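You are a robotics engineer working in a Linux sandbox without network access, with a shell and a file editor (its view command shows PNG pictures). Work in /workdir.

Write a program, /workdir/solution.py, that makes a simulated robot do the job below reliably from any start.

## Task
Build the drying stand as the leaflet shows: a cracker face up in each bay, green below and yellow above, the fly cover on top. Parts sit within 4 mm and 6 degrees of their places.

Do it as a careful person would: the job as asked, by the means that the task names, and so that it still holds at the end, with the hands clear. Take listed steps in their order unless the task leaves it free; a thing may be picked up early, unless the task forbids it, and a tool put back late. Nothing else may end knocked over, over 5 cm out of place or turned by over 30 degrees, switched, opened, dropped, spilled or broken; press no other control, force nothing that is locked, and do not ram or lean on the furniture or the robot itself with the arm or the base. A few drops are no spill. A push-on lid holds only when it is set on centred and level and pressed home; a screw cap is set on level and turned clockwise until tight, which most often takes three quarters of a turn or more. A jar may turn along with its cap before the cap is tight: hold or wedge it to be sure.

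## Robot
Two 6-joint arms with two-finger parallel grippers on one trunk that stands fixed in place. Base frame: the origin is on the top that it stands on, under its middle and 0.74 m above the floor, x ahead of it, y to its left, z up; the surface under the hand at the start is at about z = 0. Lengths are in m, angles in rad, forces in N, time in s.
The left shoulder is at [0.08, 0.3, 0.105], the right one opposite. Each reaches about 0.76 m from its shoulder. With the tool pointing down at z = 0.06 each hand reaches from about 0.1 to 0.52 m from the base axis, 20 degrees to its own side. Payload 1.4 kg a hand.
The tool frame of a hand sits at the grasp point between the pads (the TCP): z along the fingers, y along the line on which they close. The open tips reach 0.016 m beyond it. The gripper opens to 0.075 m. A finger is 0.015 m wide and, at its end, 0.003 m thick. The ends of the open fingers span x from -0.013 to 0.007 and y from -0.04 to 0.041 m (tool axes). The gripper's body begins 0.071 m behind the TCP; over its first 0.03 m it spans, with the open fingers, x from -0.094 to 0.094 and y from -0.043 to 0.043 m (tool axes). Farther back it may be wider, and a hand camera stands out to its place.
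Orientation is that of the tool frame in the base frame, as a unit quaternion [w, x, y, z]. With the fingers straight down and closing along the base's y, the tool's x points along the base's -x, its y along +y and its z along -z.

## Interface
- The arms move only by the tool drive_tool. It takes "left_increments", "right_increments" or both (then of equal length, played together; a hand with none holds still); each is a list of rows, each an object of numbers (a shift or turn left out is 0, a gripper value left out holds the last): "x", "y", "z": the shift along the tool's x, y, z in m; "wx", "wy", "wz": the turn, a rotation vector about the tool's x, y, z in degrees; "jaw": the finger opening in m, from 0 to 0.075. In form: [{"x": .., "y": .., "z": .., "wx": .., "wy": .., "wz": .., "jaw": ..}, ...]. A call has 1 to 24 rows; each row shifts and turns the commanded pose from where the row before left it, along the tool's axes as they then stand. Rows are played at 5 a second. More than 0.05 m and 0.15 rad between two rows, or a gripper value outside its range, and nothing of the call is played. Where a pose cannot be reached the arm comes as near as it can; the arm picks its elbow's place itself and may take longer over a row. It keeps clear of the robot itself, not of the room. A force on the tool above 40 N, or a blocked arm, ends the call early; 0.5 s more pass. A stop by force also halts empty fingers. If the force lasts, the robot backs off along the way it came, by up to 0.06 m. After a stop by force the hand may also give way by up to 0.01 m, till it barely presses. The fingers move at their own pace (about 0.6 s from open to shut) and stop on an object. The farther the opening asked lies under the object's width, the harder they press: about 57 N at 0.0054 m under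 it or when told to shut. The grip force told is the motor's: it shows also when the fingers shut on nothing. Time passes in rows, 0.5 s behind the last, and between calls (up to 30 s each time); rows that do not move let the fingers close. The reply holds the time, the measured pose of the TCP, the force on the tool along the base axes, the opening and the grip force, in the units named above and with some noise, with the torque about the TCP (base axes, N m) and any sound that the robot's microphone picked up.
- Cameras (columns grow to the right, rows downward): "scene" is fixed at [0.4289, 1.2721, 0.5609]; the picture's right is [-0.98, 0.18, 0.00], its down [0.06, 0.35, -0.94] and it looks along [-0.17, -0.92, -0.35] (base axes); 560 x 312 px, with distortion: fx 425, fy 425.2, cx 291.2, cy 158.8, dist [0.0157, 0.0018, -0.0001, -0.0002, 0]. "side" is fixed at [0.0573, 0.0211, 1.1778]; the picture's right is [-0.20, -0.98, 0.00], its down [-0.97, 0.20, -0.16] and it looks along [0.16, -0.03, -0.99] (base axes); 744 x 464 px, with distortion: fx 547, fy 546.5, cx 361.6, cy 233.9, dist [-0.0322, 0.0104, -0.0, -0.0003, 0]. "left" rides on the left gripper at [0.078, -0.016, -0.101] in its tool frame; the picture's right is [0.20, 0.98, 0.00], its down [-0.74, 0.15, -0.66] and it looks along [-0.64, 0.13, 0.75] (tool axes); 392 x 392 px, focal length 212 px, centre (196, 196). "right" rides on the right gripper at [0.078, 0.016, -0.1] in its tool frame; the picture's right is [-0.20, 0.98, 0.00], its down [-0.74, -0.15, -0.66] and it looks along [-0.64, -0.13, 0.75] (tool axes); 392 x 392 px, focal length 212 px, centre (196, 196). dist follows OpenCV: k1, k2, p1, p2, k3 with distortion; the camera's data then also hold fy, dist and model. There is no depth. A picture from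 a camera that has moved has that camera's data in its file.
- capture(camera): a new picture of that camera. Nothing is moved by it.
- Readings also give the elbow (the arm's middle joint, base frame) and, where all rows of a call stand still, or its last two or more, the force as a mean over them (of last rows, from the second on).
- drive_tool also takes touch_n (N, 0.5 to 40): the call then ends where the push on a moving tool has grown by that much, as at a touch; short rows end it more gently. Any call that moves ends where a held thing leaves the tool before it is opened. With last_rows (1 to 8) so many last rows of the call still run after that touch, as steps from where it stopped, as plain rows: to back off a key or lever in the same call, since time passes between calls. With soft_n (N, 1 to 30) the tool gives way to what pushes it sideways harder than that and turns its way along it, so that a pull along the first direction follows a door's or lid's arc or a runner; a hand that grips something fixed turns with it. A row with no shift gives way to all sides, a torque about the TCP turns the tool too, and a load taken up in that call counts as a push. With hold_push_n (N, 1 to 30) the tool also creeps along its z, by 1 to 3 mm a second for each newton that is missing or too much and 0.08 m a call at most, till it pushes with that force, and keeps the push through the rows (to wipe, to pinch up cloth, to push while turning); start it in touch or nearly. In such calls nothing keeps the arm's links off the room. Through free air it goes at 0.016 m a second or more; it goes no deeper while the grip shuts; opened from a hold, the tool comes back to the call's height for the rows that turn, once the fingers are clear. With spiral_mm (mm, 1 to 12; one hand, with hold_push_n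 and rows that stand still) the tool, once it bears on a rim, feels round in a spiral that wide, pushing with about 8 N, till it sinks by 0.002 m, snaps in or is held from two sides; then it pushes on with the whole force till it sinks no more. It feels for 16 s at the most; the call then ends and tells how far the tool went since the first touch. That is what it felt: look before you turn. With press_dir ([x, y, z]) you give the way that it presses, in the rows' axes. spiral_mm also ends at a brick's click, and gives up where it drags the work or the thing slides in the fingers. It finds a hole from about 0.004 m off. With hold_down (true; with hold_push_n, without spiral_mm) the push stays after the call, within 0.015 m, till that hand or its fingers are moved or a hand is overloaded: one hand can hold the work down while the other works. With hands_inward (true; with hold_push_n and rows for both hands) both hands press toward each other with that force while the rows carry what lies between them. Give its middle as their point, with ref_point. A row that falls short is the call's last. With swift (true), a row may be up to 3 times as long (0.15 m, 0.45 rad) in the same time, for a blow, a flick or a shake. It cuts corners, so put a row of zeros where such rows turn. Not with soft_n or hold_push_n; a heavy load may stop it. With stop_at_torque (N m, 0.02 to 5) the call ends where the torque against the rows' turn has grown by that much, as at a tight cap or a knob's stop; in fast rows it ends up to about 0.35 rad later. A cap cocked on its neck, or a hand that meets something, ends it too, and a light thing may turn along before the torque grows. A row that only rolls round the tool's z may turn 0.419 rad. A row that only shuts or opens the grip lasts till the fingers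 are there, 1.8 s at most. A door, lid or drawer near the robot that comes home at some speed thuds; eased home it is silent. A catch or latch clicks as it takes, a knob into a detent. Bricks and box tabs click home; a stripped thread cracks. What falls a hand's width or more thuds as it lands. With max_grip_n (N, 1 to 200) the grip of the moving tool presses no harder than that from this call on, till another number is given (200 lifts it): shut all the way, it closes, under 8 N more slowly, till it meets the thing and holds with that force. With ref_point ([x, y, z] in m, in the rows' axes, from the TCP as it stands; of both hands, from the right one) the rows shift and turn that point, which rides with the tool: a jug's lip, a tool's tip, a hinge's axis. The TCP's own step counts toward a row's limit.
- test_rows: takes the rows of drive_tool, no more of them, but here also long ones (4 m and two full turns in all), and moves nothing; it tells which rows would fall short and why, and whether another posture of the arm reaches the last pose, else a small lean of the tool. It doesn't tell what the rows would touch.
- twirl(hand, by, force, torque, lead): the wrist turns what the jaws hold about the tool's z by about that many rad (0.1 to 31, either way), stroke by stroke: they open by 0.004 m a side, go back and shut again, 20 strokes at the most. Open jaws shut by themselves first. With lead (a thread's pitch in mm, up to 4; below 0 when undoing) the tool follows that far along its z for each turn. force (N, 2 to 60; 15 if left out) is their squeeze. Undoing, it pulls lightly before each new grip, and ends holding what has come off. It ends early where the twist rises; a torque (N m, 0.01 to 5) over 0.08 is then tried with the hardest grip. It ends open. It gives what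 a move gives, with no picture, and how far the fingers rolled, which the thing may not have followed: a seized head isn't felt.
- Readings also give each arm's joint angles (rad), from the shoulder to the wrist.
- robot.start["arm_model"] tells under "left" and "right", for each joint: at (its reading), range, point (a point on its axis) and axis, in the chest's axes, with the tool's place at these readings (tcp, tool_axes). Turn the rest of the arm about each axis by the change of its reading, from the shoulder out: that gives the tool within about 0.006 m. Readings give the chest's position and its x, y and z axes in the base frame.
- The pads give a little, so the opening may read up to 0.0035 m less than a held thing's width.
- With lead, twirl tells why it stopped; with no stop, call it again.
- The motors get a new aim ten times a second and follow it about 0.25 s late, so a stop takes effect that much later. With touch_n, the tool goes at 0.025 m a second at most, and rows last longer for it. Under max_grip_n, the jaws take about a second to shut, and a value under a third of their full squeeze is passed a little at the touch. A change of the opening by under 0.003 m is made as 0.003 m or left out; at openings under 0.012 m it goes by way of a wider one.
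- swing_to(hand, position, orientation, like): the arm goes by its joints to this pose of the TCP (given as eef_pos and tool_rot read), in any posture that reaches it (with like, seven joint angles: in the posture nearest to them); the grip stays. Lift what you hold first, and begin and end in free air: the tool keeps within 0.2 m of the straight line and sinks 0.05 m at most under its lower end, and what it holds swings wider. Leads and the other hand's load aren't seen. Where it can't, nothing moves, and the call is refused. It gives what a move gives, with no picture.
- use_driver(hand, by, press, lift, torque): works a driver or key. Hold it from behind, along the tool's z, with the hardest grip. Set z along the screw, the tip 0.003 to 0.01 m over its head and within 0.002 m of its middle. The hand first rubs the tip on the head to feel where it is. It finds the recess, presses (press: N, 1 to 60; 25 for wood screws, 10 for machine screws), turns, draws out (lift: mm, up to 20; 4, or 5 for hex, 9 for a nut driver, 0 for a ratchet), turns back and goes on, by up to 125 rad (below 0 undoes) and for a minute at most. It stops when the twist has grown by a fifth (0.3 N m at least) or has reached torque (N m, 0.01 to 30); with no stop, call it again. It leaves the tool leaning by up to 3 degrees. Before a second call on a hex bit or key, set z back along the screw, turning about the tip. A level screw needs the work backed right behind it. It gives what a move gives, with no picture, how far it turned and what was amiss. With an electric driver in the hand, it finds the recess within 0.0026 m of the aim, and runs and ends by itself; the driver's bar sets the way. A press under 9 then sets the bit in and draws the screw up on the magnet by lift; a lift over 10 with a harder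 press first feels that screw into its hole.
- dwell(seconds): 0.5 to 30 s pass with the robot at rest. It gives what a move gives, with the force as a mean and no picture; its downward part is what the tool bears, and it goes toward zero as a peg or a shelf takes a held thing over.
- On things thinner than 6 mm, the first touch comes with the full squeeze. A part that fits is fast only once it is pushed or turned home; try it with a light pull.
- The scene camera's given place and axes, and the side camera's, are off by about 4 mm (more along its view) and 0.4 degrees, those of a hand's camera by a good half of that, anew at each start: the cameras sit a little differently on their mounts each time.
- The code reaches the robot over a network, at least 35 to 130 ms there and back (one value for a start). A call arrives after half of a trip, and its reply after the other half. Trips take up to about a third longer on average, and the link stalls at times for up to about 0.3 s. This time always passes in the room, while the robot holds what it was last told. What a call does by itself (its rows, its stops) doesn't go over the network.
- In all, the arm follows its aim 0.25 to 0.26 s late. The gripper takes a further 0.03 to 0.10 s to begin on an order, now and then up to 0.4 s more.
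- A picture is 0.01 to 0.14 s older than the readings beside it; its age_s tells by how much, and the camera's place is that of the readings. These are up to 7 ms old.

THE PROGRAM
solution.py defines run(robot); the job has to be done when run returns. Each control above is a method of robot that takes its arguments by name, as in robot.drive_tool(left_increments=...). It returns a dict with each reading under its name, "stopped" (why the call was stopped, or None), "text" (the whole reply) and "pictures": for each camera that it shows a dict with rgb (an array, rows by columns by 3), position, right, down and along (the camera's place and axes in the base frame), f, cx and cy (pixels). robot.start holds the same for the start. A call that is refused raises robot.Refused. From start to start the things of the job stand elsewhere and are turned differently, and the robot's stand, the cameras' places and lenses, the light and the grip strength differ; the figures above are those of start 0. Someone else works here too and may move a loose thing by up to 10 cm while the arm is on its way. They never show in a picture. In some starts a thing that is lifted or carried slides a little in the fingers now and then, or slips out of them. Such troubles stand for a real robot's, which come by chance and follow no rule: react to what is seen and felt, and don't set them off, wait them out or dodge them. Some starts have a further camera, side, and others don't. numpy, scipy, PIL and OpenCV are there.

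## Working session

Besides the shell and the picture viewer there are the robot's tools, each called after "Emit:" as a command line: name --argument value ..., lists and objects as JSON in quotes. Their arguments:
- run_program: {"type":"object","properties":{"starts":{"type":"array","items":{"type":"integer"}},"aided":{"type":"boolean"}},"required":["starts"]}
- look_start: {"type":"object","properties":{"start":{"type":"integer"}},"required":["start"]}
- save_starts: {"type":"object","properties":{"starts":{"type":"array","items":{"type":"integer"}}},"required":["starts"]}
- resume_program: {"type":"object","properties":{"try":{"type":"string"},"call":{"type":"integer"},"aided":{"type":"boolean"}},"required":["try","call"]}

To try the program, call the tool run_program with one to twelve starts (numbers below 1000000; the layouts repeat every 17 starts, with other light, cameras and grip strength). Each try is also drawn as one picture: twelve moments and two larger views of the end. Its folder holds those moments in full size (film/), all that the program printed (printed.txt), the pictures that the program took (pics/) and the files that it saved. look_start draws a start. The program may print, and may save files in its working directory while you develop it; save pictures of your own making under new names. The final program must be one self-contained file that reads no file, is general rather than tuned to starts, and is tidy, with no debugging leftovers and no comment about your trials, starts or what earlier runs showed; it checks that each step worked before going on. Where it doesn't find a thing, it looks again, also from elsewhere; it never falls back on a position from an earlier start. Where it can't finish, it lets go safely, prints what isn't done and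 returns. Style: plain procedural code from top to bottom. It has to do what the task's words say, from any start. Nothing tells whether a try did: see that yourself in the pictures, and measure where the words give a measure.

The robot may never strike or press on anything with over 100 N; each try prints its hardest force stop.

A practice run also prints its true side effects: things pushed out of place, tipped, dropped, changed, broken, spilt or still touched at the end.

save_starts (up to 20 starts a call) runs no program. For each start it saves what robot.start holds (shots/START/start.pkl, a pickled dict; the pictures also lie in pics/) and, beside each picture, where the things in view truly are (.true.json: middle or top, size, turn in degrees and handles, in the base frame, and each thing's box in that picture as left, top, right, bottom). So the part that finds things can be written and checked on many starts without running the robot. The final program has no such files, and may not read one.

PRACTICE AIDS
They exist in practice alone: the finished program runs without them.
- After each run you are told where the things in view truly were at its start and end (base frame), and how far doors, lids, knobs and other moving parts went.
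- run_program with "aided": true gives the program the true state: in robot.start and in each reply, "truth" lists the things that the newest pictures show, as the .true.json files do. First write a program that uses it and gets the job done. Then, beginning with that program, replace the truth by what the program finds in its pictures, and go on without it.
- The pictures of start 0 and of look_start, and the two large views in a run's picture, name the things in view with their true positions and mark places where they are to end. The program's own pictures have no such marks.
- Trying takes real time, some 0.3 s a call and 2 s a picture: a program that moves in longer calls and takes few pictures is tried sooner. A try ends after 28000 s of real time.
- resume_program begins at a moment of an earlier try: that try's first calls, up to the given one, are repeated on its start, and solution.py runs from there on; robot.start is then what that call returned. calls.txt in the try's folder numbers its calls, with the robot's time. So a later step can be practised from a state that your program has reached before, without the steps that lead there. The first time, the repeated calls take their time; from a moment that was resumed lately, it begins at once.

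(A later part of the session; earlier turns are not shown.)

```bash
cd /workdir && wc -l src/*.py && cat src/a_model.py src/b_vision.py
```

```text
  368 src/a_model.py
  341 src/b_vision.py
  221 src/c_motion.py
  176 src/d_find.py
  241 src/e_handle.py
   79 src/f_job.py
 1426 total
"""Builds the drying stand: four posts, two net frames with their crackers, and the fly cover.

The hand cameras do all the looking. Outlines of the parts are fitted to each picture, and one
Kalman filter holds both the parts' poses and the arms' errors. Each part is found, picked up,
lowered into its place in small checked steps, and measured there before the next one is begun.
"""

from copy import deepcopy
from itertools import product

import cv2
import numpy as np
from scipy.spatial import ConvexHull, cKDTree
from scipy.spatial.distance import cdist

MM = 0.001
DEG = np.pi / 180
X, Y, Z = range(3)
HANDS = ("left", "right")
OTHER = {"left": "right", "right": "left"}


# ---------------------------------------------------------------------------------- poses

def shift(x=0.0, y=0.0, z=0.0):
    T = np.eye(4)
    T[:3, 3] = x, y, z
    return T


def turn(axis, angle):
    i, j = (axis + 1) % 3, (axis + 2) % 3
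    T = np.eye(4)
    T[i, i] = T[j, j] = np.cos(angle)
    T[j, i] = np.sin(angle)
    T[i, j] = -T[j, i]
    return T


def inverse(T):
    back = np.eye(4)
    back[:3, :3] = T[:3, :3].T
    back[:3, 3] = -T[:3, 3] @ T[:3, :3]
    return back


def twist(v):
    """The pose with shift v[:3] and rotation vector v[3:]."""
    T = shift(*v[:3])
    T[:3, :3] = cv2.Rodrigues(np.array(v[3:], float))[0]
    return T


def untwist(T):
    return np.concatenate([T[:3, 3], cv2.Rodrigues(T[:3, :3].copy())[0].ravel()])


def adjoint(T):
    """Turns a small motion in the axes of T into one in base axes."""
    x, y, z = T[:3, 3]
    A = np.zeros((6, 6))
    A[:3, :3] = A[3:, 3:] = T[:3, :3]
    A[:3, 3:] = np.array([[0, -z, y], [z, 0, -x], [-y, x, 0]]) @ T[:3, :3]
    return A


def moved(T, points):
    return points @ T[:3, :3].T + T[:3, 3]


def ramp(value, zero, one):
    return np.clip((value - zero) / (one - zero), 0, 1)


def norm(v):
    return np.linalg.norm(v, axis=-1)


# ---------------------------------------------------------------------------------- the arms

FOOT = {"left": shift(0.06, 0.3, 0.105), "right": shift(0.06, -0.3, 0.105)}
SHOULDER, UPPER_ARM, FOREARM, CRANK, WRIST = 0.02, 0.264, 0.2522, 0.2402, 0.0739
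LINKS = [shift(), shift(SHOULDER), shift(z=UPPER_ARM), shift(-0.06, 0, 0.245), shift(z=WRIST), shift()]
AXES = [Z, Y, Y, Y, X, Z]
TCP = shift(0.044, 0, 0.1663)
LOWEST = np.array([-2.4, -1.3, 0.42, -1.536, -1.536, -2.059])
HIGHEST = np.array([2.4, 2.059, 2.95, 1.536, 1.536, 2.059])
BACKLASH = 0.002
RESTING = np.array([0.0, -0.6, 1.5, 1.2, 0.0, 0.0])
DOWN = turn(Y, np.pi)


def link_frames(foot, q):
    """The frames of the six joints and of the tool."""
    frames = []
    for link, axis, angle in zip(LINKS, AXES, q):
        foot = foot @ link @ turn(axis, angle)
        frames.append(foot)
    return frames + [foot @ TCP]


def joint_angles(foot, tool):
    """The joint angles that give this tool pose, whatever their range; None if it is too far."""
    wrist = inverse(foot) @ tool @ inverse(TCP)
    heading = np.arctan2(wrist[1, 3], wrist[0, 3])
    M = turn(Z, -heading) @ wrist
    pitch = np.arctan2(M[0, 2], M[2, 2]) % (2 * np.pi)
    out, up = M[0, 3] - SHOULDER - WRIST * np.sin(pitch), M[2, 3] - WRIST * np.cos(pitch)
    cosine = (out ** 2 + up ** 2 - UPPER_ARM ** 2 - FOREARM ** 2) / (2 * UPPER_ARM * FOREARM)
    if abs(cosine) >= 1:
        return None
    bend = np.arccos(cosine)
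    shoulder = np.arctan2(out, up) - np.arctan2(FOREARM * np.sin(bend), UPPER_ARM + FOREARM * cosine)
    return np.array([heading, shoulder, bend + CRANK, pitch - shoulder - bend - CRANK,
                     np.arcsin(np.clip(-M[1, 2], -1, 1)), np.arctan2(M[1, 0], M[1, 1])])


def sag(q):
    """How far each joint gives under the weight of the hand, unseen by its motor."""
    pitch = q[1] + q[2] + q[3]
    roll_lever = 0.04 * np.sin(q[4]) * np.cos(pitch)
    wrist_lever = (WRIST + 0.04 * np.cos(q[4])) * np.sin(pitch)
    elbow_lever = wrist_lever + FOREARM * np.sin(q[1] + q[2] - CRANK)
    shoulder_lever = elbow_lever + UPPER_ARM * np.sin(q[1])
    return np.array([0, 0.0204 * shoulder_lever, -0.0118 * elbow_lever,
                     0.0506 * wrist_lever + 0.001 * np.tanh(wrist_lever / 0.005),
                     0.127 * roll_lever + 0.0015 * np.tanh(roll_lever / 0.005), 0])


def arm_balls():
    """Balls (x, y, z, radius in mm) that cover each link of an arm, in that link's frame."""
    foot = [(0, 0, -75, 48), (0, 0, -38, 50), (12, 0, 0, 52)]
    upper_arm = [(0, 0, z, 42) for z in (75, 115, 155, 195, 240)]
    forearm = [(-15, 0, 0, 55)] + [(-60, 0, z, 38) for z in (30, 75, 120, 165, 205, 245)]
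    wrist = [(0, 0, 25, 35), (-40, 0, 74, 36), (-65, 0, 74, 36)]
    motor = [(0, 0, z, 33) for z in (-10, 20, 50)]
    return {0: foot, 1: upper_arm, 2: forearm, 3: wrist, 5: motor}


def finger_balls():
    """Balls that cover the finger on the +y side when it is shut, in the tool frame (mm)."""
    balls = []
    for z in (14.5, 10, 4, -3, -11, -20, -31, -45, -62):
        radius = np.interp(-z, (-16, 17, 49), (3, 7.5, 26)) / 2
        back = np.interp(-z, (-16, 35, 58), (-6, -50, -95))
        count = int((7 - back) / max(5.5, 1.4 * radius)) + 1
        balls += [(x, radius, z, radius) for x in np.linspace(7 - radius, back + radius, count)]
    return balls


def palm_balls(side):
    """Balls that cover the gripper's body and its camera, in the tool frame (mm)."""
    body = [(x, y, -82, 20) for x in (-78, -55, -32, -9) for y in (-36, -12, 12, 36)]
    stalk = [(x, side * (x + 20) / 6, -112 + x / 12, 9) for x in (-10, 5, 20, 35, 50)]
    return body + stalk + [(80, side * 16 + y, -104, 17) for y in (-8, 8)]


ARM_BALLS = {link: np.array(balls) * MM for link, balls in arm_balls().items()}
FINGER_BALLS = np.array(finger_balls()) * MM
PALM_BALLS = {"left": np.array(palm_balls(-1)) * MM, "right": np.array(palm_balls(1)) * MM}
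FOOT_BALLS = len(ARM_BALLS[0])
LONG_LINKS = FOOT_BALLS + len(ARM_BALLS[1]) + len(ARM_BALLS[2]) - 2
ALL_LINKS = sum(map(len, ARM_BALLS.values()))


# ---------------------------------------------------------------------------------- the parts

PLAIN, WOOD, BAMBOO, YELLOW, GREEN, PURPLE, RED, BLUE, WHITE, PALE, HOLE = range(11)

# Range of hue (degrees) and of saturation in the plane of log(red / green) and log(blue / green).
HUES = {WOOD: (-58, -22, 0.22, 1.2), BAMBOO: (-84, -58, 0.3, 1.05), YELLOW: (-95, -70, 0.85, 9),
        GREEN: (-150, -97, 0.35, 9), PURPLE: (24, 60, 0.35, 9), RED: (-8, 24, 0.55, 9),
        BLUE: (115, 175, 0.45, 9)}


def solid(corners, colour, rounded):
    """A convex piece with the given corners (mm). Pieces that are PLAIN have no outline to match."""
    corners = np.array(corners, float) * MM
    hull = ConvexHull(corners)
    faces, edges = hull.equations, []
    for i in range(0 if colour == PLAIN else len(faces)):
        for k, j in enumerate(hull.neighbors[i]):
            if j > i and faces[i, :3] @ faces[j, :3] < 0.9999:
                a, b = corners[np.delete(hull.simplices[i], k)]
                count = max(1, round(norm(b - a) / (3 * MM)))
                edges += [np.concatenate([a + (s + 0.5) / count * (b - a), (b - a) / count, faces[i], faces[j]])
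                          for s in range(count)]
    half = np.ptp(corners, axis=0) / 2
    return dict(colour=colour, faces=np.unique(faces.round(6), axis=0), edges=np.reshape(edges, (-1, 14)),
                middle=corners.min(0) + half, half=half, rounding=half[X] if rounded else 0.0)


def box(xs, ys, zs, colour=PLAIN):
    return solid([(x, y, z) for x in xs for y in ys for z in zs], colour, False)


def lathe(profile, colour=PLAIN, x=0, y=0):
    """A round piece about an upright axis, from pairs of height and radius."""
    angles = np.arange(20) * np.pi / 10
    return solid([(x + 1.006 * r * np.cos(a), y + 1.006 * r * np.sin(a), z) for z, r in profile for a in angles],
                 colour, True)


HOLES = [(x, y) for x in (-131, 131) for y in (-29, 29)]
BAYS = (-78, 0, 78)
RAIL = 42.25 * MM
BASE_TOP, POST_FOOT, POST_LENGTH, NET, FRAME_TOP = 28 * MM, 8 * MM, 127 * MM, 4 * MM, 16 * MM
BOARD_TOP, CRACKER_RADIUS, HOLDER_FLOOR, LEAFLET_SLOPE = 8 * MM, 27.5 * MM, 5.5 * MM, 62 * DEG
HOLDER_HOLES = np.array([-82.5, -27.5, 27.5, 82.5]) * MM
LEDGE = {"purple": 56 * MM, "red": 112 * MM}


def bores(radius, z):
    return [lathe([(z - 0.1, radius), (z + 0.05, radius)], HOLE, x, y) for x, y in HOLES]


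def net_frame(colour, bore):
    pieces = [box((-115.5, 115.5), (-38.5, 38.5), (0.5, 3.5), colour)]
    for s in (-1, 1):
        pieces += [box((s * 115.5, s * 146), (-46, 46), (0, 16), colour),
                   box((-115.5, 115.5), (s * 38.5, s * 46), (0, 16), BAMBOO),
                   box((s * 36.8, s * 41.2), (-38.5, 38.5), (0.5, 10.8), BAMBOO)]
    return pieces + bores(bore, 16)


def cracker(colour):
    return [lathe([(2, 24), (5, 27), (8, 26), (11, 18)], colour), lathe([(11, 13.3), (14.8, 8)], PURPLE)]


SHAPES = {
    "base": [box((-146, 146), (-58, 58), (0, 28), WOOD)] + bores(9.2, 28),
    "holder": [box((-110, 110), (-18, 18), (0, 20), WOOD)],
    "post": [lathe([(0, 6), (1.5, 7), (20, 7)], BAMBOO), lathe([(20, 10.5), (48, 10.5)], BAMBOO),
             lathe([(48, 7.1), (102, 7.1), (104, 5.5)], BAMBOO), lathe([(103, 4), (119, 4), (127, 0.8)], BAMBOO)],
    "purple": net_frame(PURPLE, 8.9),
    "red": net_frame(RED, 5.5),
    "green": cracker(GREEN),
    "yellow": cracker(YELLOW),
    "cover": [box((-112, 112), (-46, 46), (25.7, 26), WHITE), box((-111.9, 111.9), (-45.9, 45.9), (0, 25.7), PALE),
              lathe([(26, 12), (52, 12)])],
    "board": [box((-122.5, 122.5), (-82.5, 82.5), (7.7, 8), WHITE), box((-122.3, 122.3), (-82.3, 82.3), (0, 7.7))],
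    "leaflet": [box((0, 305), (-215, 215), (-15, 0))],
    "table": [box((-500, 1500), (-1500, 1500), (-100, 0))],
    "wall": [box((0, 500), (-1500, 1500), (0, 1500))],
    "trunk": [lathe([(0, 52), (85, 52)], x=-10), lathe([(0, 35), (900, 35)], x=-20)]
    + [box((20, 100), (y - 102, y + 102), (0, 12)) for y in (-300, 300)],
    "unexplored": [box((190, 800), (-1000, 1000), (0, 135))],
    "haze": [box((-220, 220), (-220, 220), (0, 70))],
    "camera": [],
}

# The points of each part that must be well over their places as it is lowered (m).
KEY_POINTS = {kind: np.array(points) * MM for kinds, points in (
    (["post"], [(0, 0, 0), (0, 0, 40)]), (["purple", "red"], [(x, y, 0) for x, y in HOLES]),
    (["green", "yellow"], [(-10, 0, 0), (10, 0, 0)]), (["cover"], [(-112, 0, 0), (112, 0, 0)])) for kind in kinds}


# ---------------------------------------------------------------------------------- what is known

# belief: the filter's state and covariance, with six numbers for each slot. parts: each thing's kind, what it is
# on or held by, and its rough pose there. arms: the latest readings. session: the robot and other odds and ends.
belief, slots, parts, arms, session = {}, {}, {}, {}, {}


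def spread(across, up, tilt, spin):
    """Standard deviations of a pose, from mm and degrees."""
    return np.array([across * MM, across * MM, up * MM, tilt * DEG, tilt * DEG, spin * DEG])


def believe(slot, sigma, mean=0.0):
    """Starts a slot of the filter afresh."""
    if slot not in slots:
        slots[slot] = slice(len(belief["x"]), len(belief["x"]) + 6)
        belief.update(x=np.pad(belief["x"], (0, 6)), P=np.pad(belief["P"], (0, 6)))
    at = slots[slot]
    belief["x"][at] = mean
    belief["P"][at] = belief["P"][:, at] = 0
    belief["P"][at, at] = np.diag(np.square(sigma))


def loosen(slot, sigma, axes=np.eye(4)):
    """Allows for an unseen motion of this size, along and about the given axes of the slot's own frame."""
    belief["P"][slots[slot], slots[slot]] += adjoint(axes) @ np.diag(np.square(sigma)) @ adjoint(axes).T


def snapshot():
    return deepcopy((belief, slots, parts))


def restore(saved):
    for store, old in zip((belief, slots, parts), deepcopy(saved)):
        store.clear()
        store.update(old)


def estimate(slot):
    return belief["x"][slots[slot]]


def true_foot(hand):
    return FOOT[hand] @ twist(estimate(hand + " foot"))


def true_frames(hand, q):
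    """The true link frames of an arm whose motors read q."""
    slack = np.array([arms[hand]["slack"], 0, 0, 0, 0, 0])
    return link_frames(true_foot(hand), q + sag(q) + slack + estimate(hand + " joints") + estimate(hand + " play"))


def motor_angles(hand, tool, margin=0.02):
    """The motor angles that truly bring the tool to this pose; None if it is out of reach."""
    q = joint_angles(true_foot(hand), tool)
    if q is None:
        return None
    q = q - estimate(hand + " joints") - estimate(hand + " play")
    q = q - sag(q)
    q[0] -= arms[hand]["slack"]
    return q if min((q - LOWEST).min(), (HIGHEST - q).min()) > margin else None


def pose_and_slope(name):
    """The pose of a part or hand, and how it moves with the filter's state."""
    if name in parts:
        T, slope = pose_and_slope(parts[name]["on"])
        T = T @ parts[name]["anchor"] @ twist(estimate(name))
        slope[:, slots[name]] = adjoint(T)
        return T, slope
    slope = np.zeros((6, len(belief["x"])))
    if name is None:
        return np.eye(4), slope
    frames = true_frames(name, arms[name]["q"])
    slope[:, slots[name + " foot"]] = adjoint(true_foot(name))
    screws = np.array([adjoint(frame)[:, 3 + axis] for frame, axis in zip(frames, AXES)]).T
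    slope[:, slots[name + " joints"]] = slope[:, slots[name + " play"]] = screws
    return frames[-1], slope


def where(name):
    return pose_and_slope(name)[0]


def kind_of(name):
    return name.split()[0]


def note_part(name, on, pose, sigma=np.zeros(6)):
    """Records that a part is at this pose (base frame) and moves with `on`: a hand, a part or nothing."""
    parts[name] = dict(on=on, anchor=inverse(where(on)) @ pose, missed=0)
    believe(name, sigma)


def between(a, b):
    """The pose of b in the frame of a."""
    return inverse(where(a)) @ where(b)


def family(name):
    """The part or hand, and all that rides on it."""
    return [name] + [member for child in parts if parts[child]["on"] == name for member in family(child)]


def balls_of(hand, q, jaw):
    """The balls (x, y, z, radius) that cover an arm: its links, its fingers, and last its camera."""
    frames = true_frames(hand, q)
    finger = FINGER_BALLS + [0, jaw / 2, 0, 0]
    groups = [(frames[link], balls) for link, balls in ARM_BALLS.items()]
    groups.append((frames[-1], np.concatenate([finger, finger * [1, -1, 1, 1], PALM_BALLS[hand]])))
    return np.concatenate([np.column_stack([moved(T, balls[:, :3]), balls[:, 3]]) for T, balls in groups]), frames[-1]


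# ---------------------------------------------------------------------------------- seeing

# How far the true outline may stray from the modelled one (mm), and how much of it must be matched.
ROUGHNESS = np.where(np.isin(np.arange(HOLE + 1), (GREEN, YELLOW)), 2.0, 0.15)
< truncated lines 383-450 >
...th[near])
                piece_hit[near[hit]], colour_hit[near[hit]], depth[near[hit]] = number, piece["colour"], enter[hit]
    return piece_hit, colour_hit, depth


def robot_depth(camera, directions, balls):
    """How far each ray from the camera gets before it meets the robot."""
    centres, radii = moved(inverse(camera), balls[:, :3]), 1.2 * balls[:, 3] + 1.5 * MM
    ahead = (centres[:, Z] > 0) & (norm(centres) > radii + 0.015)
    centres, radii = centres[ahead].astype(np.float32), radii[ahead].astype(np.float32)
    along = directions.astype(np.float32) @ centres.T
    return np.where((centres ** 2).sum(1) - along ** 2 < radii ** 2, along - radii, 9).min(1, initial=9)


def robot_balls():
    return np.concatenate([balls_of(hand, arms[hand]["q"], arms[hand]["jaw"])[0] for hand in HANDS])


def in_sight():
    """The parts that may show in a picture."""
    return [name for name in parts if kind_of(name) not in ("camera", "table", "wall", "unexplored", "haze")]


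def outlines(view, names):
    """Points along the visible outlines of the named parts, as the belief has them."""
    camera, shown, rows, number = where(view["camera"]), in_sight(), [np.zeros((0, 12))], 0
    for name in shown:
        M = inverse(camera) @ where(name)
        eye = inverse(M)[:, 3]
        for piece in SHAPES[kind_of(name)]:
            number += 1
            if name not in names:
                continue
            edges = piece["edges"]
            edges = edges[(edges[:, 6:10] @ eye > 0) != (edges[:, 10:] @ eye > 0)]
            seen = moved(M, edges[:, :3])
            px = pixels(view, seen)
            along = pixels(view, moved(M, edges[:, :3] + edges[:, 3:6])) - px
            length = norm(along) + 1e-9
            normal = along[:, ::-1] * [1, -1] / length[:, None]
            inward = pixels(view, seen + 0.02 * (moved(M, piece["middle"]) - seen)) - px
            normal *= -np.sign((normal * inward).sum(1))[:, None]
            tags = np.full((len(edges), 3), (names.index(name), number, piece["colour"]))
            block = np.column_stack([edges[:, :3], px, normal, np.minimum(length, 4) / 4, norm(seen), tags])
            rows.append(block[(seen[:, Z] > 0.02) & inside(view, px) & (norm(seen) < 0.7)])
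    rows = np.concatenate(rows)
    px, normal, (part, piece, colour) = rows[:, 3:5], rows[:, 5:7], rows[:, 9:].astype(int).T
    directions = rays(view, np.concatenate([px - 0.7 * normal, px + 0.7 * normal, px + 3 * normal]))
    pieces, colours, _ = (a.reshape(3, -1) for a in first_hits(camera, directions, shown))
    clear = robot_depth(camera, directions, robot_balls()).reshape(3, -1) > rows[:, 8] + 10 * MM
    keep = (pieces[0] == piece) & (colours[1:] != colour).all(0) & clear.all(0)
    rough = ROUGHNESS[colour] * MM * view["f"] / rows[:, 8]
    edges = dict(point=rows[:, :3], px=px, normal=normal, weight=rows[:, 7], rough=rough, part=part,
                 inner=colour, outer=colours[1])
    return {key: value[keep] for key, value in edges.items()}


def match(view, edges, reach):
    """Seeks each outline point's edge across the outline; gives its offset in pixels and how sure it is."""
    steps = np.arange(-np.ceil(reach.max()) - 3, np.ceil(reach.max()) + 3.1, 0.5)
    line = edges["px"][:, None] + steps[:, None] * edges["normal"][:, None]
    light = sample(view["light"], line)
    inner, outer = agreement(view, edges["inner"], line), agreement(view, edges["outer"], line)
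    outer[edges["outer"] >= WHITE] = 0
    ends = np.maximum(inner[:, 2:-10], inner[:, 3:-9]) - inner[:, 10:-2]
    begins = np.maximum(outer[:, 10:-2], outer[:, 9:-3]) - outer[:, 2:-10]
    fitting = np.clip(np.maximum(ends, 0.7 * begins), 0.45 * np.isin(edges["inner"], (WHITE, PALE))[:, None], 1)
    step = norm(light[:, 7:-5] - light[:, 5:-7])
    contrast = step / (light[:, 6:-6].mean(2) + 12)
    fitting[:, 1:-1] *= (step[:, 1:-1] >= step[:, :-2]) & (step[:, 1:-1] > step[:, 2:])
    away = steps[6:-6] / reach[:, None]
    score = fitting * np.sqrt(np.minimum(contrast, 0.4)) * np.exp(-0.5 * away ** 2) * (np.abs(away) <= 1)
    i, j = np.arange(len(score)), score[:, 1:-1].argmax(1) + 1
    before, peak, after = step[i, j - 1], step[i, j], step[i, j + 1]
    offset = steps[6 + j] + 0.25 * np.clip((before - after) / np.minimum(before - 2 * peak + after, -1e-9), -1, 1)
    return offset + 0.15, fitting[i, j] * ramp(contrast[i, j], 0.04, 0.2) * (score[i, j] > 0)


def common_shift(view, edges, chosen, reach):
    """The shift in the picture that best lays the chosen outline points on their colours."""
    steps = np.arange(-reach, reach + 0.1, 2)
    shifts = np.stack(np.meshgrid(steps, steps), -1).reshape(-1, 2)
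    chosen = chosen[::1 + len(chosen) // 400]
    px, normal, colour = edges["px"][chosen, None] + shifts, edges["normal"][chosen, None], edges["inner"][chosen]
    score = sum(edges["weight"][chosen] @ np.clip(agreement(view, colour, px - gap * normal)
                                                  - agreement(view, colour, px + gap * normal), -0.3, 1)
                for gap in (1.5, 4))
    return shifts[(score * (1 - 0.2 * norm(shifts) / reach)).argmax()]


def project_edges(view, edges, names):
    """The outline points' pixels now, and how they move across the outline with the filter's state."""
    camera, camera_slope = pose_and_slope(view["camera"])
    px, slope = np.zeros_like(edges["px"]), np.zeros((len(edges["px"]), len(belief["x"])))
    for index in np.unique(edges["part"]):
        own = edges["part"] == index
        T, part_slope = pose_and_slope(names[index])
        points, normal = moved(T, edges["point"][own]), edges["normal"][own]
        seen = moved(inverse(camera), points)
        across = np.column_stack([normal, -(normal * seen[:, :2]).sum(1) / seen[:, Z]]) * view["f"] / seen[:, 2:]
        across = across @ camera[:3, :3].T
        px[own] = pixels(view, seen)
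        slope[own] = np.column_stack([across, np.cross(points, across)]) @ (part_slope - camera_slope)
    return px, slope


def fit(view, names):
    """Updates the belief from one picture; gives for each part its length of outline and the share that matched."""
    before, P = belief["x"].copy(), belief["P"]
    reach_limit, verdict = 32.0, {}
    for stage in range(7):
        edges = outlines(view, names)
        if edges["weight"].sum() < 5:
            belief["x"] = before
            return {}
        px, slope = project_edges(view, edges, names)
        used = np.flatnonzero(np.abs(slope).max(0) > 1e-9)
        slope, prior = slope[:, used], P[np.ix_(used, used)]
        reach = np.clip(3 * np.sqrt(((slope @ prior) * slope).sum(1)), 2.5, reach_limit)
        vague = np.flatnonzero(reach > 12) if stage == 0 else []
        if len(vague) > 20:
            reach_limit = 24.0
            offset, sure = np.zeros(len(px)), np.zeros(len(px))
            offset[vague] = edges["normal"][vague] @ common_shift(view, edges, vague, reach.max())
            sure[vague] = 1
        else:
            reach_limit = min(reach.max(), 16)
            offset, sure = match(view, edges, np.minimum(reach + edges["rough"], 16))
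        target = px + offset[:, None] * edges["normal"]
        last = reach_limit <= 2.5 and stage > 0
        for _ in range(3):
            px, slope = project_edges(view, edges, names)
            error, slope = ((target - px) * edges["normal"]).sum(1), slope[:, used]
            scale = np.hypot(0.25 * np.minimum(reach, reach_limit), 1.5 * edges["rough"])
            weight = sure * edges["weight"] / (1 + (error / scale) ** 2) / (1.0 + scale ** 2)
            information = slope.T @ (weight[:, None] * slope)
            pull = slope.T @ (weight * error) + information @ (belief["x"] - before)[used]
            gain = P[:, used] @ np.linalg.inv(np.eye(len(used)) + information @ prior)
            belief["x"] = before + gain @ pull
        if last:
            break
        reach_limit = max(2.5, 0.55 * reach_limit)
    P = P - gain @ information @ P[used]
    belief["P"] = (P + P.T) / 2
    matched = edges["weight"] * (sure > 0.3) * (np.abs(error) < np.hypot(1.3, 1.2 * edges["rough"]))
    lit = sample(view["light"], px[:, None] + np.array([[-2.5], [2.5]]) * edges["normal"][:, None]).max((1, 2)) > 18
    telling = lit & ((edges["inner"] != BAMBOO) | (edges["outer"] != WOOD))
    for index in np.unique(edges["part"]):
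        length = np.maximum(edges["weight"] * telling, matched)[edges["part"] == index].sum() + 1e-6
        verdict[names[index]] = (length, matched[edges["part"] == index].sum() / length)
    return verdict


def absorb(view, names):
    """Learns from one picture, leaving out parts that are not where they were thought; gives those that are."""
    now = dict(arms)
    arms.update(view["arms"])
    for hand in HANDS:
        if belief.get(hand) != arms[hand]["posture"]:
            believe(hand + " play", np.array([0.06, 0.04, 0.04, 0.06, 0.09, 0.07]) * DEG)
            loosen(hand + " joints", np.full(6, 0.01 * DEG))
            belief[hand] = arms[hand]["posture"]
    before = dict(x=belief["x"].copy(), P=belief["P"].copy())
    verdict = view["verdict"] = fit(view, names)
    absent = [name for name, (length, share) in verdict.items() if share < LEAST_SHARE.get(kind_of(name), 0.6)]
    if absent:
        belief.update(before)
        fit(view, [name for name in names if name not in absent])
    shown = [name for name, (length, share) in verdict.items() if length > 10]
    for name in shown:
        parts[name]["missed"] = (parts[name]["missed"] + (verdict[name][1] < LOST_SHARE)) * (name in absent)
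    view["pose"] = where(view["camera"])
    view["balls"] = robot_balls()
    arms.update(now)
    return [name for name in shown if name not in absent]


def seen_at(views, colours, points):
    """The mean agreement of the points (rows by columns by 3) with the colours, and in how many views they show."""
    total, count = np.zeros(points.shape[:2], np.float32), np.zeros(points.shape[:2], np.float32)
    for view in views:
        side = np.arange(0, 2 * view["centre"][0] + 2, 4)
        grid = np.stack(np.meshgrid(side, side), -1)
        free = robot_depth(view["pose"], rays(view, grid.reshape(-1, 2)), view["balls"]) > 1
        free = cv2.erode(free.reshape(grid.shape[:2]).astype(np.float32), np.ones((3, 3)))
        seen = moved(inverse(view["pose"]), points)
        px = pixels(view, seen)
        steep = ramp((view["pose"][Z, 3] - points[..., Z]) / norm(seen), 0.3, 0.75)
        weight = sample(free, px / 4) * inside(view, px, 2) * (seen[..., Z] > 0.03) * steep
        values = sum(view["maps"][colour] for colour in colours)
        if colours == [WHITE]:
            values = values - np.median(values[:len(values) // 2])
        total += weight * sample(values, px)
        count += weight
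    return total / np.maximum(count, 1e-3), count


def rectangle(x, y, count=12):
    """Points and outward directions around a rectangle with these half sizes (mm)."""
    long_sides = [(x * s, y * side, 0, side) for s in np.linspace(-0.9, 0.9, count) for side in (-1, 1)]
    return long_sides + [(x * side, y * s, side, 0) for s in np.linspace(-0.6, 0.6, 6) for side in (-1, 1)]


def circle(radius):
    return [(radius * np.cos(a), radius * np.sin(a), np.cos(a), np.sin(a)) for a in np.arange(16) * np.pi / 8]


def negative(outline):
    return [(x, y, -nx, -ny) for x, y, nx, ny in outline]


# How a thing looks from above: the height of its outline (mm), the turns to try (degrees), and outlines with
# the colours that they enclose.
PLANS = {
    "base": (28, range(0, 180, 4), [([WOOD, BAMBOO, PURPLE, RED], rectangle(146, 58)), ([WOOD], rectangle(146, 58))]),
    "holder": (18, range(0, 180, 4), [([WOOD, BAMBOO], rectangle(110, 18))]),
    "purple": (12, range(0, 180, 4), [([PURPLE, BAMBOO], rectangle(146, 46)), ([PURPLE], rectangle(146, 38))]),
    "red": (12, range(0, 180, 4), [([RED, BAMBOO], rectangle(146, 46)), ([RED], rectangle(146, 38))]),
    "cover": (24, range(0, 180, 4), [([WHITE], rectangle(112, 46))]),
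    "board": (8, range(0, 180, 4), [([WHITE], rectangle(122.5, 82.5))]),
    "green": (9, [0], [([GREEN], circle(26) + negative(circle(10))), ([PURPLE], circle(10))]),
    "yellow": (9, [0], [([YELLOW], circle(26) + negative(circle(10))), ([PURPLE], circle(10))]),
    "leaflet": (45, [0], [([RED], [(24, y + 10 * side, 0, side) for y in (-25, -177) for side in (-1, 1)]
                          + [(24, y + 10 * side, 0, side) for y in (-25, -177) for side in (-1, 1)])]),
}


def candidates(plan, views, floor=0.0, count=4):
    """The likeliest poses of a thing that stands at the height `floor`, with their scores from 0 to 1."""
    height, turns, features = plan
    cell, gap, pad = 4 * MM, 7 * MM, 50
    xs, ys = np.arange(-0.05, 0.72, cell), np.arange(-0.85, 0.68, cell)
    points = np.stack(np.meshgrid(xs, ys, [floor + height * MM], indexing="ij"), -1)[:, :, 0]
    maps = []
    for colours, _ in features:
        values, views_of_it = seen_at(views, colours, points)
        maps.append(np.pad(np.where(views_of_it > 0.05, values, np.nan), pad, constant_values=np.nan))
    best, best_turn = np.zeros(points.shape[:2], np.float32), np.zeros(points.shape[:2])
    for angle in np.array(turns) * DEG:
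        score, R = np.zeros_like(best), turn(Z, angle)[:2, :2]
        for values, (_, outline) in zip(maps, features):
            for x, y, *outward in outline:
                (i, j), (k, m) = [pad + np.rint(R @ (np.array([x, y]) * MM + side * gap * np.array(outward)) / cell)
                                  .astype(int) for side in (-1, 1)]
                step = values[i:i + len(xs), j:j + len(ys)] - values[k:k + len(xs), m:m + len(ys)]
                score += np.fmin(np.fmax(step, 0), 1) / (len(outline) * len(features))
        best_turn[score > best] = angle
        best = np.maximum(best, score)
    best, found = cv2.GaussianBlur(best, (0, 0), 0.7), []
    for _ in range(count):
        i, j = np.unravel_index(best.argmax(), best.shape)
        found.append((best[i, j], shift(xs[i], ys[j], floor) @ turn(Z, best_turn[i, j])))
        best[norm(points[..., :2] - points[i, j, :2]) < 0.04] = 0
    return found


def find_clutter(views):
    """Points that fill the tall pink, green and blue things beside the work."""
    xs, ys = np.arange(0.1, 0.72, 0.01), np.arange(0.0, 0.8, 0.01)
    filled, found = np.ones((len(xs), len(ys)), bool), [np.array([[9.0, 9.0, 9.0]])]
    for z in np.arange(0.015, 0.13, 0.0125):
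        points = np.stack(np.meshgrid(xs, ys, [z], indexing="ij"), -1)[:, :, 0]
        values, count = seen_at(views, [GREEN, PURPLE, BLUE], points)
        filled &= (values > 0.65) & (count > 0.3)
        if z > 0.025:
            solid_enough = cv2.morphologyEx(filled.astype(np.uint8), cv2.MORPH_OPEN, np.ones((3, 3))) > 0
            found += [points[solid_enough], points[solid_enough] + [0, 0, 0.0125]]
    return np.concatenate(found)
```

```bash
cd /workdir && sed -n 1,86p src/b_vision.py && cat src/c_motion.py
```

```text
# ---------------------------------------------------------------------------------- seeing

# How far the true outline may stray from the modelled one (mm), and how much of it must be matched.
ROUGHNESS = np.where(np.isin(np.arange(HOLE + 1), (GREEN, YELLOW)), 2.0, 0.15)
LEAST_SHARE = {"green": 0.45, "yellow": 0.45, "cover": 0.5, "board": 0.5, "post": 0.5}
LOST_SHARE = 0.3


def develop(picture):
    """A picture's light values, and a map for each colour of how well the pixels agree with it."""
    rgb = picture["rgb"].astype(np.float32)
    soft = cv2.GaussianBlur(rgb, (0, 0), 0.8) + 4
    u, v = np.log(soft[..., 0] / soft[..., 1]), np.log(soft[..., 2] / soft[..., 1])
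    grey = (np.hypot(u, v) < 0.25) & (soft[..., 1] > 45)
    if grey.sum() > 1000:
        u, v = u - np.median(u[grey]), v - np.median(v[grey])
    hue, saturation = np.degrees(np.arctan2(v, u)), np.hypot(u, v)
    maps = np.zeros((HOLE + 1,) + u.shape, np.float32)
    for colour, (first, last, weakest, strongest) in HUES.items():
        maps[colour] = (ramp(hue, first - 4, first + 4) * ramp(hue, last + 4, last - 4)
                        * ramp(saturation, 0.6 * weakest, 1.3 * weakest)
                        * ramp(saturation, 1.2 * strongest, 0.9 * strongest))
    maps[WHITE] = maps[PALE] = 5 * np.log(soft.min(2))
    maps[HOLE] = -2.5 * np.log(soft.sum(2))
    return dict(light=cv2.GaussianBlur(255 * (rgb / 255) ** 1.8, (0, 0), 0.6), maps=maps, f=picture["f"],
                centre=np.array([picture["cx"], picture["cy"]]) - 0.5)


def pixels(view, points):
    """Where points in the camera's frame show in the picture."""
    return points[..., :2] / np.maximum(points[..., 2:], 1e-3) * view["f"] + view["centre"]


def inside(view, px, border=4):
    return (np.abs(px - view["centre"]) < view["centre"] - border).all(-1)


def rays(view, px):
    directions = np.column_stack([(px - view["centre"]) / view["f"], np.ones(len(px))])
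    return directions / norm(directions)[:, None]


def sample(image, px):
    px = px.astype(np.float32)
    return cv2.remap(image, px[..., 0], px[..., 1], cv2.INTER_LINEAR, borderMode=cv2.BORDER_REPLICATE)


def agreement(view, colours, px):
    """For each row of pixels, how well they agree with that row's colour."""
    values = np.zeros(px.shape[:-1], np.float32)
    for colour in np.unique(colours):
        values[colours == colour] = sample(view["maps"][colour], px[colours == colour])
    return values


def first_hits(camera, directions, names):
    """Casts rays from the camera; gives the number, colour and distance of the first piece that each meets."""
    count = len(directions)
    piece_hit, colour_hit, depth, number = np.zeros(count, int), np.full(count, PLAIN), np.full(count, 9.0), 0
    for name in names:
        M = inverse(where(name)) @ camera
        eye, along = M[:3, 3], directions @ M[:3, :3].T
        for piece in SHAPES[kind_of(name)]:
            number += 1
            to_middle, faces = piece["middle"] - eye, piece["faces"]
            miss = to_middle @ to_middle - np.maximum(along @ to_middle, 0) ** 2
            near = np.flatnonzero(miss < piece["half"] @ piece["half"])
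            if len(near):
                slant = along[near] @ faces[:, :3].T + 1e-12
                cross = -(faces[:, :3] @ eye + faces[:, 3]) / slant
                enter, leave = np.where(slant < 0, cross, -9).max(1), np.where(slant > 0, cross, 9).min(1)
                hit = (0 < enter) & (enter < leave) & (enter < depth[near])
                piece_hit[near[hit]], colour_hit[near[hit]], depth[near[hit]] = number, piece["colour"], enter[hit]
    return piece_hit, colour_hit, depth


def robot_depth(camera, directions, balls):
    """How far each ray from the camera gets before it meets the robot."""
    centres, radii = moved(inverse(camera), balls[:, :3]), 1.2 * balls[:, 3] + 1.5 * MM
    ahead = (centres[:, Z] > 0) & (norm(centres) > radii + 0.015)
    centres, radii = centres[ahead].astype(np.float32), radii[ahead].astype(np.float32)
    along = directions.astype(np.float32) @ centres.T
    return np.where((centres ** 2).sum(1) - along ** 2 < radii ** 2, along - radii, 9).min(1, initial=9)



# ---------------------------------------------------------------------------------- planning

CLEAR = 16 * MM


def part_balls(name):
    """Small balls along the edges of a part, in its own frame."""
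    points = np.concatenate([piece["edges"][:, :3] for piece in SHAPES[kind_of(name)]])
    _, first = np.unique(np.floor(points / (9 * MM)), axis=0, return_index=True)
    return np.column_stack([points[first], np.full(len(first), 1 * MM)])


def load_balls(name, in_tool):
    balls = part_balls(name)
    return np.column_stack([moved(in_tool, balls[:, :3]), balls[:, 3]])


def surroundings(hand, other_postures=None, **supposed):
    """All that the arm must keep clear of, and what it carries, ready for `gaps`.

    Parts may be supposed to be at other poses, or gone (None), and the other arm in other postures.
    """
    held = [name for name in family(hand)[1:] if kind_of(name) != "camera" and name not in supposed]
    poses = {**{name: where(name) for name in parts if name not in held}, **supposed}
    placed = [(T, piece) for name, T in poses.items() if T is not None
              for piece in SHAPES[kind_of(name)] if piece["colour"] != HOLE]
    into = np.array([inverse(T @ shift(*piece["middle"]))[:3] for T, piece in placed])
    rounding = np.array([piece["rounding"] for _, piece in placed])
    half = np.array([piece["half"] for _, piece in placed]) - np.outer(rounding, (1, 1, 0))
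    other = OTHER[hand]
    return dict(into=into.transpose(2, 1, 0).reshape(4, -1), half=half.T, rounding=rounding,
                load=np.concatenate([load_balls(name, between(hand, name)) for name in held] + [np.zeros((0, 4))]),
                other=np.concatenate([balls_of(other, q, arms[other]["jaw"])[0]
                                      for q in other_postures or [arms[other]["q"]]]))


def distances(balls, around):
    """The distance from the nearest of the balls to each piece around."""
    local = (balls[:, :3] @ around["into"][:3] + around["into"][3]).reshape(len(balls), 3, -1)
    dx, dy, dz = np.maximum(np.abs(local) - around["half"], 0).transpose(1, 0, 2)
    across = np.maximum(np.sqrt(dx ** 2 + dy ** 2) - around["rounding"], 0)
    return (np.sqrt(across ** 2 + dz ** 2) - balls[:, 3:]).min(0)


def gaps(hand, q, jaw, around):
    """The distances from the arm and its load to each thing around, less a margin for all but the fingers."""
    balls, tool = balls_of(hand, q, jaw)
    balls[:ALL_LINKS, 3] += 5 * MM
    balls[-len(PALM_BALLS[hand]):, 3] += 4 * MM
    balls = np.concatenate([balls, np.column_stack([moved(tool, around["load"][:, :3]), around["load"][:, 3]])])
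    centres, radii = balls[:, :3], balls[:, 3:]
    to_other = cdist(centres, around["other"][:, :3]) - radii - around["other"][:, 3]
    to_itself = cdist(centres[ALL_LINKS:], centres[:LONG_LINKS]) - radii[ALL_LINKS:] - radii[:LONG_LINKS, 0]
    to_clutter = session["clutter"].query(centres, distance_upper_bound=0.1)[0] - radii[:, 0] - 8 * MM
    return np.append(distances(balls[FOOT_BALLS:], around),
                     [to_other.min() - 0.015, 2.5 * (to_itself.min() + 5 * MM), min(to_clutter[FOOT_BALLS:].min(), 1)])


def sweep(a, b):
    """About how far the hand and its load travel between two sets of joint angles."""
    return norm((a - b) * [0.45, 0.4, 0.35, 0.25, 0.2, 0.15])


def route(hand, goal):
    """Joint angles to pass through so that the arm reaches the goal untouched; None if no way is found."""
    start, jaw, around = arms[hand]["q"], arms[hand]["jaw"], surroundings(hand)
    ends = [(q, gaps(hand, q, jaw, around)) for q in (start, goal)]

    def free(a, b):
        count = int(sweep(a, b) / 0.012) + 2
        for s in session["random"].permutation(count) / (count - 1):
            q = a + s * (b - a)
            need = np.min([np.minimum(CLEAR, gap - 1.5 * MM + 0.1 * sweep(q, end)) for end, gap in ends], axis=0)
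            if (gaps(hand, q, jaw, around) < need).any():
                return False
        return True

    if free(start, goal):
        return [goal]
    share = session["random"].uniform(-0.1, 1.1, (400, 1))
    vias = start + share * (goal - start) + session["random"].normal(size=(400, 6)) * (
        np.linspace(0.05, 0.9, 400)[:, None] * [0.6, 0.7, 0.8, 0.7, 0.5, 0.7])
    vias = np.clip(vias, LOWEST + 0.06, HIGHEST - 0.06)
    from_start, to_goal = [], []
    for via in sorted(vias, key=lambda q: sweep(start, q) + sweep(q, goal)):
        if gaps(hand, via, jaw, around).min() < CLEAR:
            continue
        onward, backward = free(via, goal), free(start, via)
        if onward and backward:
            return [via, goal]
        pairs = [(via, q) for q in to_goal if backward] + [(q, via) for q in from_start if onward]
        for a, b in sorted(pairs, key=lambda pair: sweep(*pair))[:2]:
            if free(a, b):
                return [a, b, goal]
        from_start += [via] * backward
        to_goal += [via] * onward
    return None


def viewpoints(hand, target, distance, elevation, azimuth, subject, other_postures):
    """Joint angles from which the hand's camera has a clear view of the target, the best first."""
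    random, mount, options = session["random"], between("camera " + hand, hand), []
    for wide in np.linspace(0.2, 1.6, 2500):
        off = random.normal(size=5) * wide
        up, far = elevation + 15 * DEG * off[0], distance * np.exp(0.2 * off[1] if off[1] > 0 else 0.1 * off[1])
        side = random.uniform(-np.pi, np.pi) if azimuth is None else azimuth + 35 * DEG * off[2]
        aim = shift(*target) @ turn(Z, side) @ turn(Y, -np.pi / 2 - up) @ shift(z=-far)
        camera = (aim @ turn(Z, random.uniform(-np.pi, np.pi)) @ turn(Y, 28 * DEG * np.tanh(off[3] / 2))
                  @ turn(X, (20 * np.tanh(off[4] / 2) - 14) * DEG))
        q = motor_angles(hand, camera @ mount, 0.08)
        if q is not None:
            off[2] *= azimuth is not None
            options.append((off @ off + 1.5 * sweep(q, arms[hand]["q"]), q, camera))
    around, blockers = surroundings(hand, other_postures), [name for name in in_sight() if name not in subject]
    for _, q, camera in sorted(options, key=lambda option: option[0]):
        if gaps(hand, q, arms[hand]["jaw"], around).min() > 0.02:
            seen = moved(inverse(camera), np.array([target]))
            sight, robot = seen / norm(seen), np.concatenate([around["other"], balls_of(hand, q, arms[hand]["jaw"])[0]])
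            if min(first_hits(camera, sight, blockers)[2][0], robot_depth(camera, sight, robot)[0]) > norm(seen[0]) - 0.025:
                yield q


# ---------------------------------------------------------------------------------- moving

def take_readings(reply):
    for hand in HANDS:
        w, *axis = reply[hand + "_tool_rot"]
        rotation = 2 * np.arctan2(norm(axis), w) * np.array(axis) / norm(axis)
        note_tool(hand, twist([*reply[hand + "_eef_pos"], *rotation]))
        arms[hand].update(jaw=reply[hand + "_gripper_width"], force=np.array(reply[hand + "_ft_force"]))


def note_tool(hand, tool):
    """Records the tool pose as the motors read it. Readings that barely differ count as the same posture."""
    q, arm = joint_angles(FOOT[hand], tool), dict(arms[hand])
    arm["slack"] = np.clip(arm["slack"] - (q[0] - arm["q"][0]), -BACKLASH, BACKLASH)
    arm["posture"] += sweep(q, arm["q"]) > 4 * MM
    arms[hand] = dict(arm, q=q, tool=tool)


def drive(hand, stations, stride=0.04, jaw=None, **options):
    """Drives the motors through the joint angles, from the pose that they read; False if the arm was stopped."""
    q, tools = arms[hand]["q"], [arms[hand]["tool"]]
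    for station in stations:
        count = int(max(sweep(q, station) / stride, np.abs(station - q).sum() / 0.4)) + 1
        while True:
            leg = [link_frames(FOOT[hand], q + (station - q) * (i + 1) / count)[-1] for i in range(count)]
            steps = np.array([untwist(inverse(a) @ b) for a, b in zip(tools[-1:] + leg, leg)])
            if norm(steps[:, :3]).max() < stride and norm(steps[:, 3:]).max() < 3.4 * stride:
                break
            count += 1
        q, tools = station, tools + leg
    rows = [dict(zip(("x", "y", "z", "wx", "wy", "wz"), map(float, untwist(inverse(a) @ b) / [1, 1, 1, DEG, DEG, DEG])))
            for a, b in zip(tools, tools[1:])] + [{}]
    if jaw is not None:
        rows[0]["jaw"] = float(jaw)
    for first in range(0, len(rows), 24):
        reply = session["robot"].drive_tool(**{hand + "_increments": rows[first:first + 24]}, **options)
        take_readings(reply)
        if reply["stopped"]:
            print(f"The {hand} arm was stopped: {reply['stopped']}")
            return False
    return True


def travel(hand, goal, stride=0.04):
    """Moves the arm to the joint angles through free air."""
    way = route(hand, goal)
    return way is not None and all(drive(hand, [q], stride) for q in way)


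def park(hand):
    return sweep(arms[hand]["q"], RESTING) < 0.03 or travel(hand, RESTING)


def capture(hand):
    picture = session["robot"].capture(camera=hand)["pictures"][hand]
    note_tool(hand, camera_pose(picture) @ inverse(parts["camera " + hand]["anchor"]))
    return dict(develop(picture), camera="camera " + hand, arms=dict(arms))


def camera_pose(picture):
    left, _, right = np.linalg.svd(np.column_stack([picture["right"], picture["down"], picture["along"]]))
    T = shift(*picture["position"])
    T[:3, :3] = left @ right
    return T


def go_to_view(hand, target, distance, elevation, azimuth=None, subject=(), other_postures=None):
    """Moves a hand's camera to where it sees the target; the angles are in degrees."""
    side = None if azimuth is None else azimuth * DEG
    for _, q in zip(range(4), viewpoints(hand, target, distance, elevation * DEG, side, subject, other_postures)):
        if travel(hand, q):
            return True
    return False


def begin(robot):
    """Sets up the belief from the first readings."""
    for store in (belief, slots, parts, arms, session):
        store.clear()
    belief.update(x=np.zeros(0), P=np.zeros((0, 0)))
    session.update(robot=robot, random=np.random.default_rng(0), clutter=cKDTree([[9, 9, 9]]))
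    for hand in HANDS:
        arms[hand] = dict(q=np.zeros(6), slack=0.0, posture=0)
        believe(hand + " foot", np.array([8 * MM, 3 * MM, 2 * MM, 0.2 * DEG, 0.25 * DEG, 0]),
                [0, 0, -2.2 * MM, 0, -1 * DEG, 0])
        believe(hand + " joints", np.array([0.4, 0.35, 0.5, 2.2, 1.4, 3]) * DEG, np.array([0, 0.1, 0.5, 0, 0, 0]) * DEG)
        believe(hand + " play", np.zeros(6))
    take_readings(robot.start)
    for hand in HANDS:
        mount = inverse(arms[hand]["tool"]) @ camera_pose(robot.start["pictures"][hand])
        parts["camera " + hand] = dict(on=hand, anchor=mount)
        believe("camera " + hand, spread(1.8, 3, 0.2, 0.2))
    note_part("table", None, shift())
    note_part("trunk", None, shift())
    note_part("unexplored", None, shift())
    note_part("wall 0", None, shift(0.51) @ turn(Y, 20 * DEG))
    note_part("wall 1", None, shift(y=-0.44) @ turn(Z, -np.pi / 2))
```

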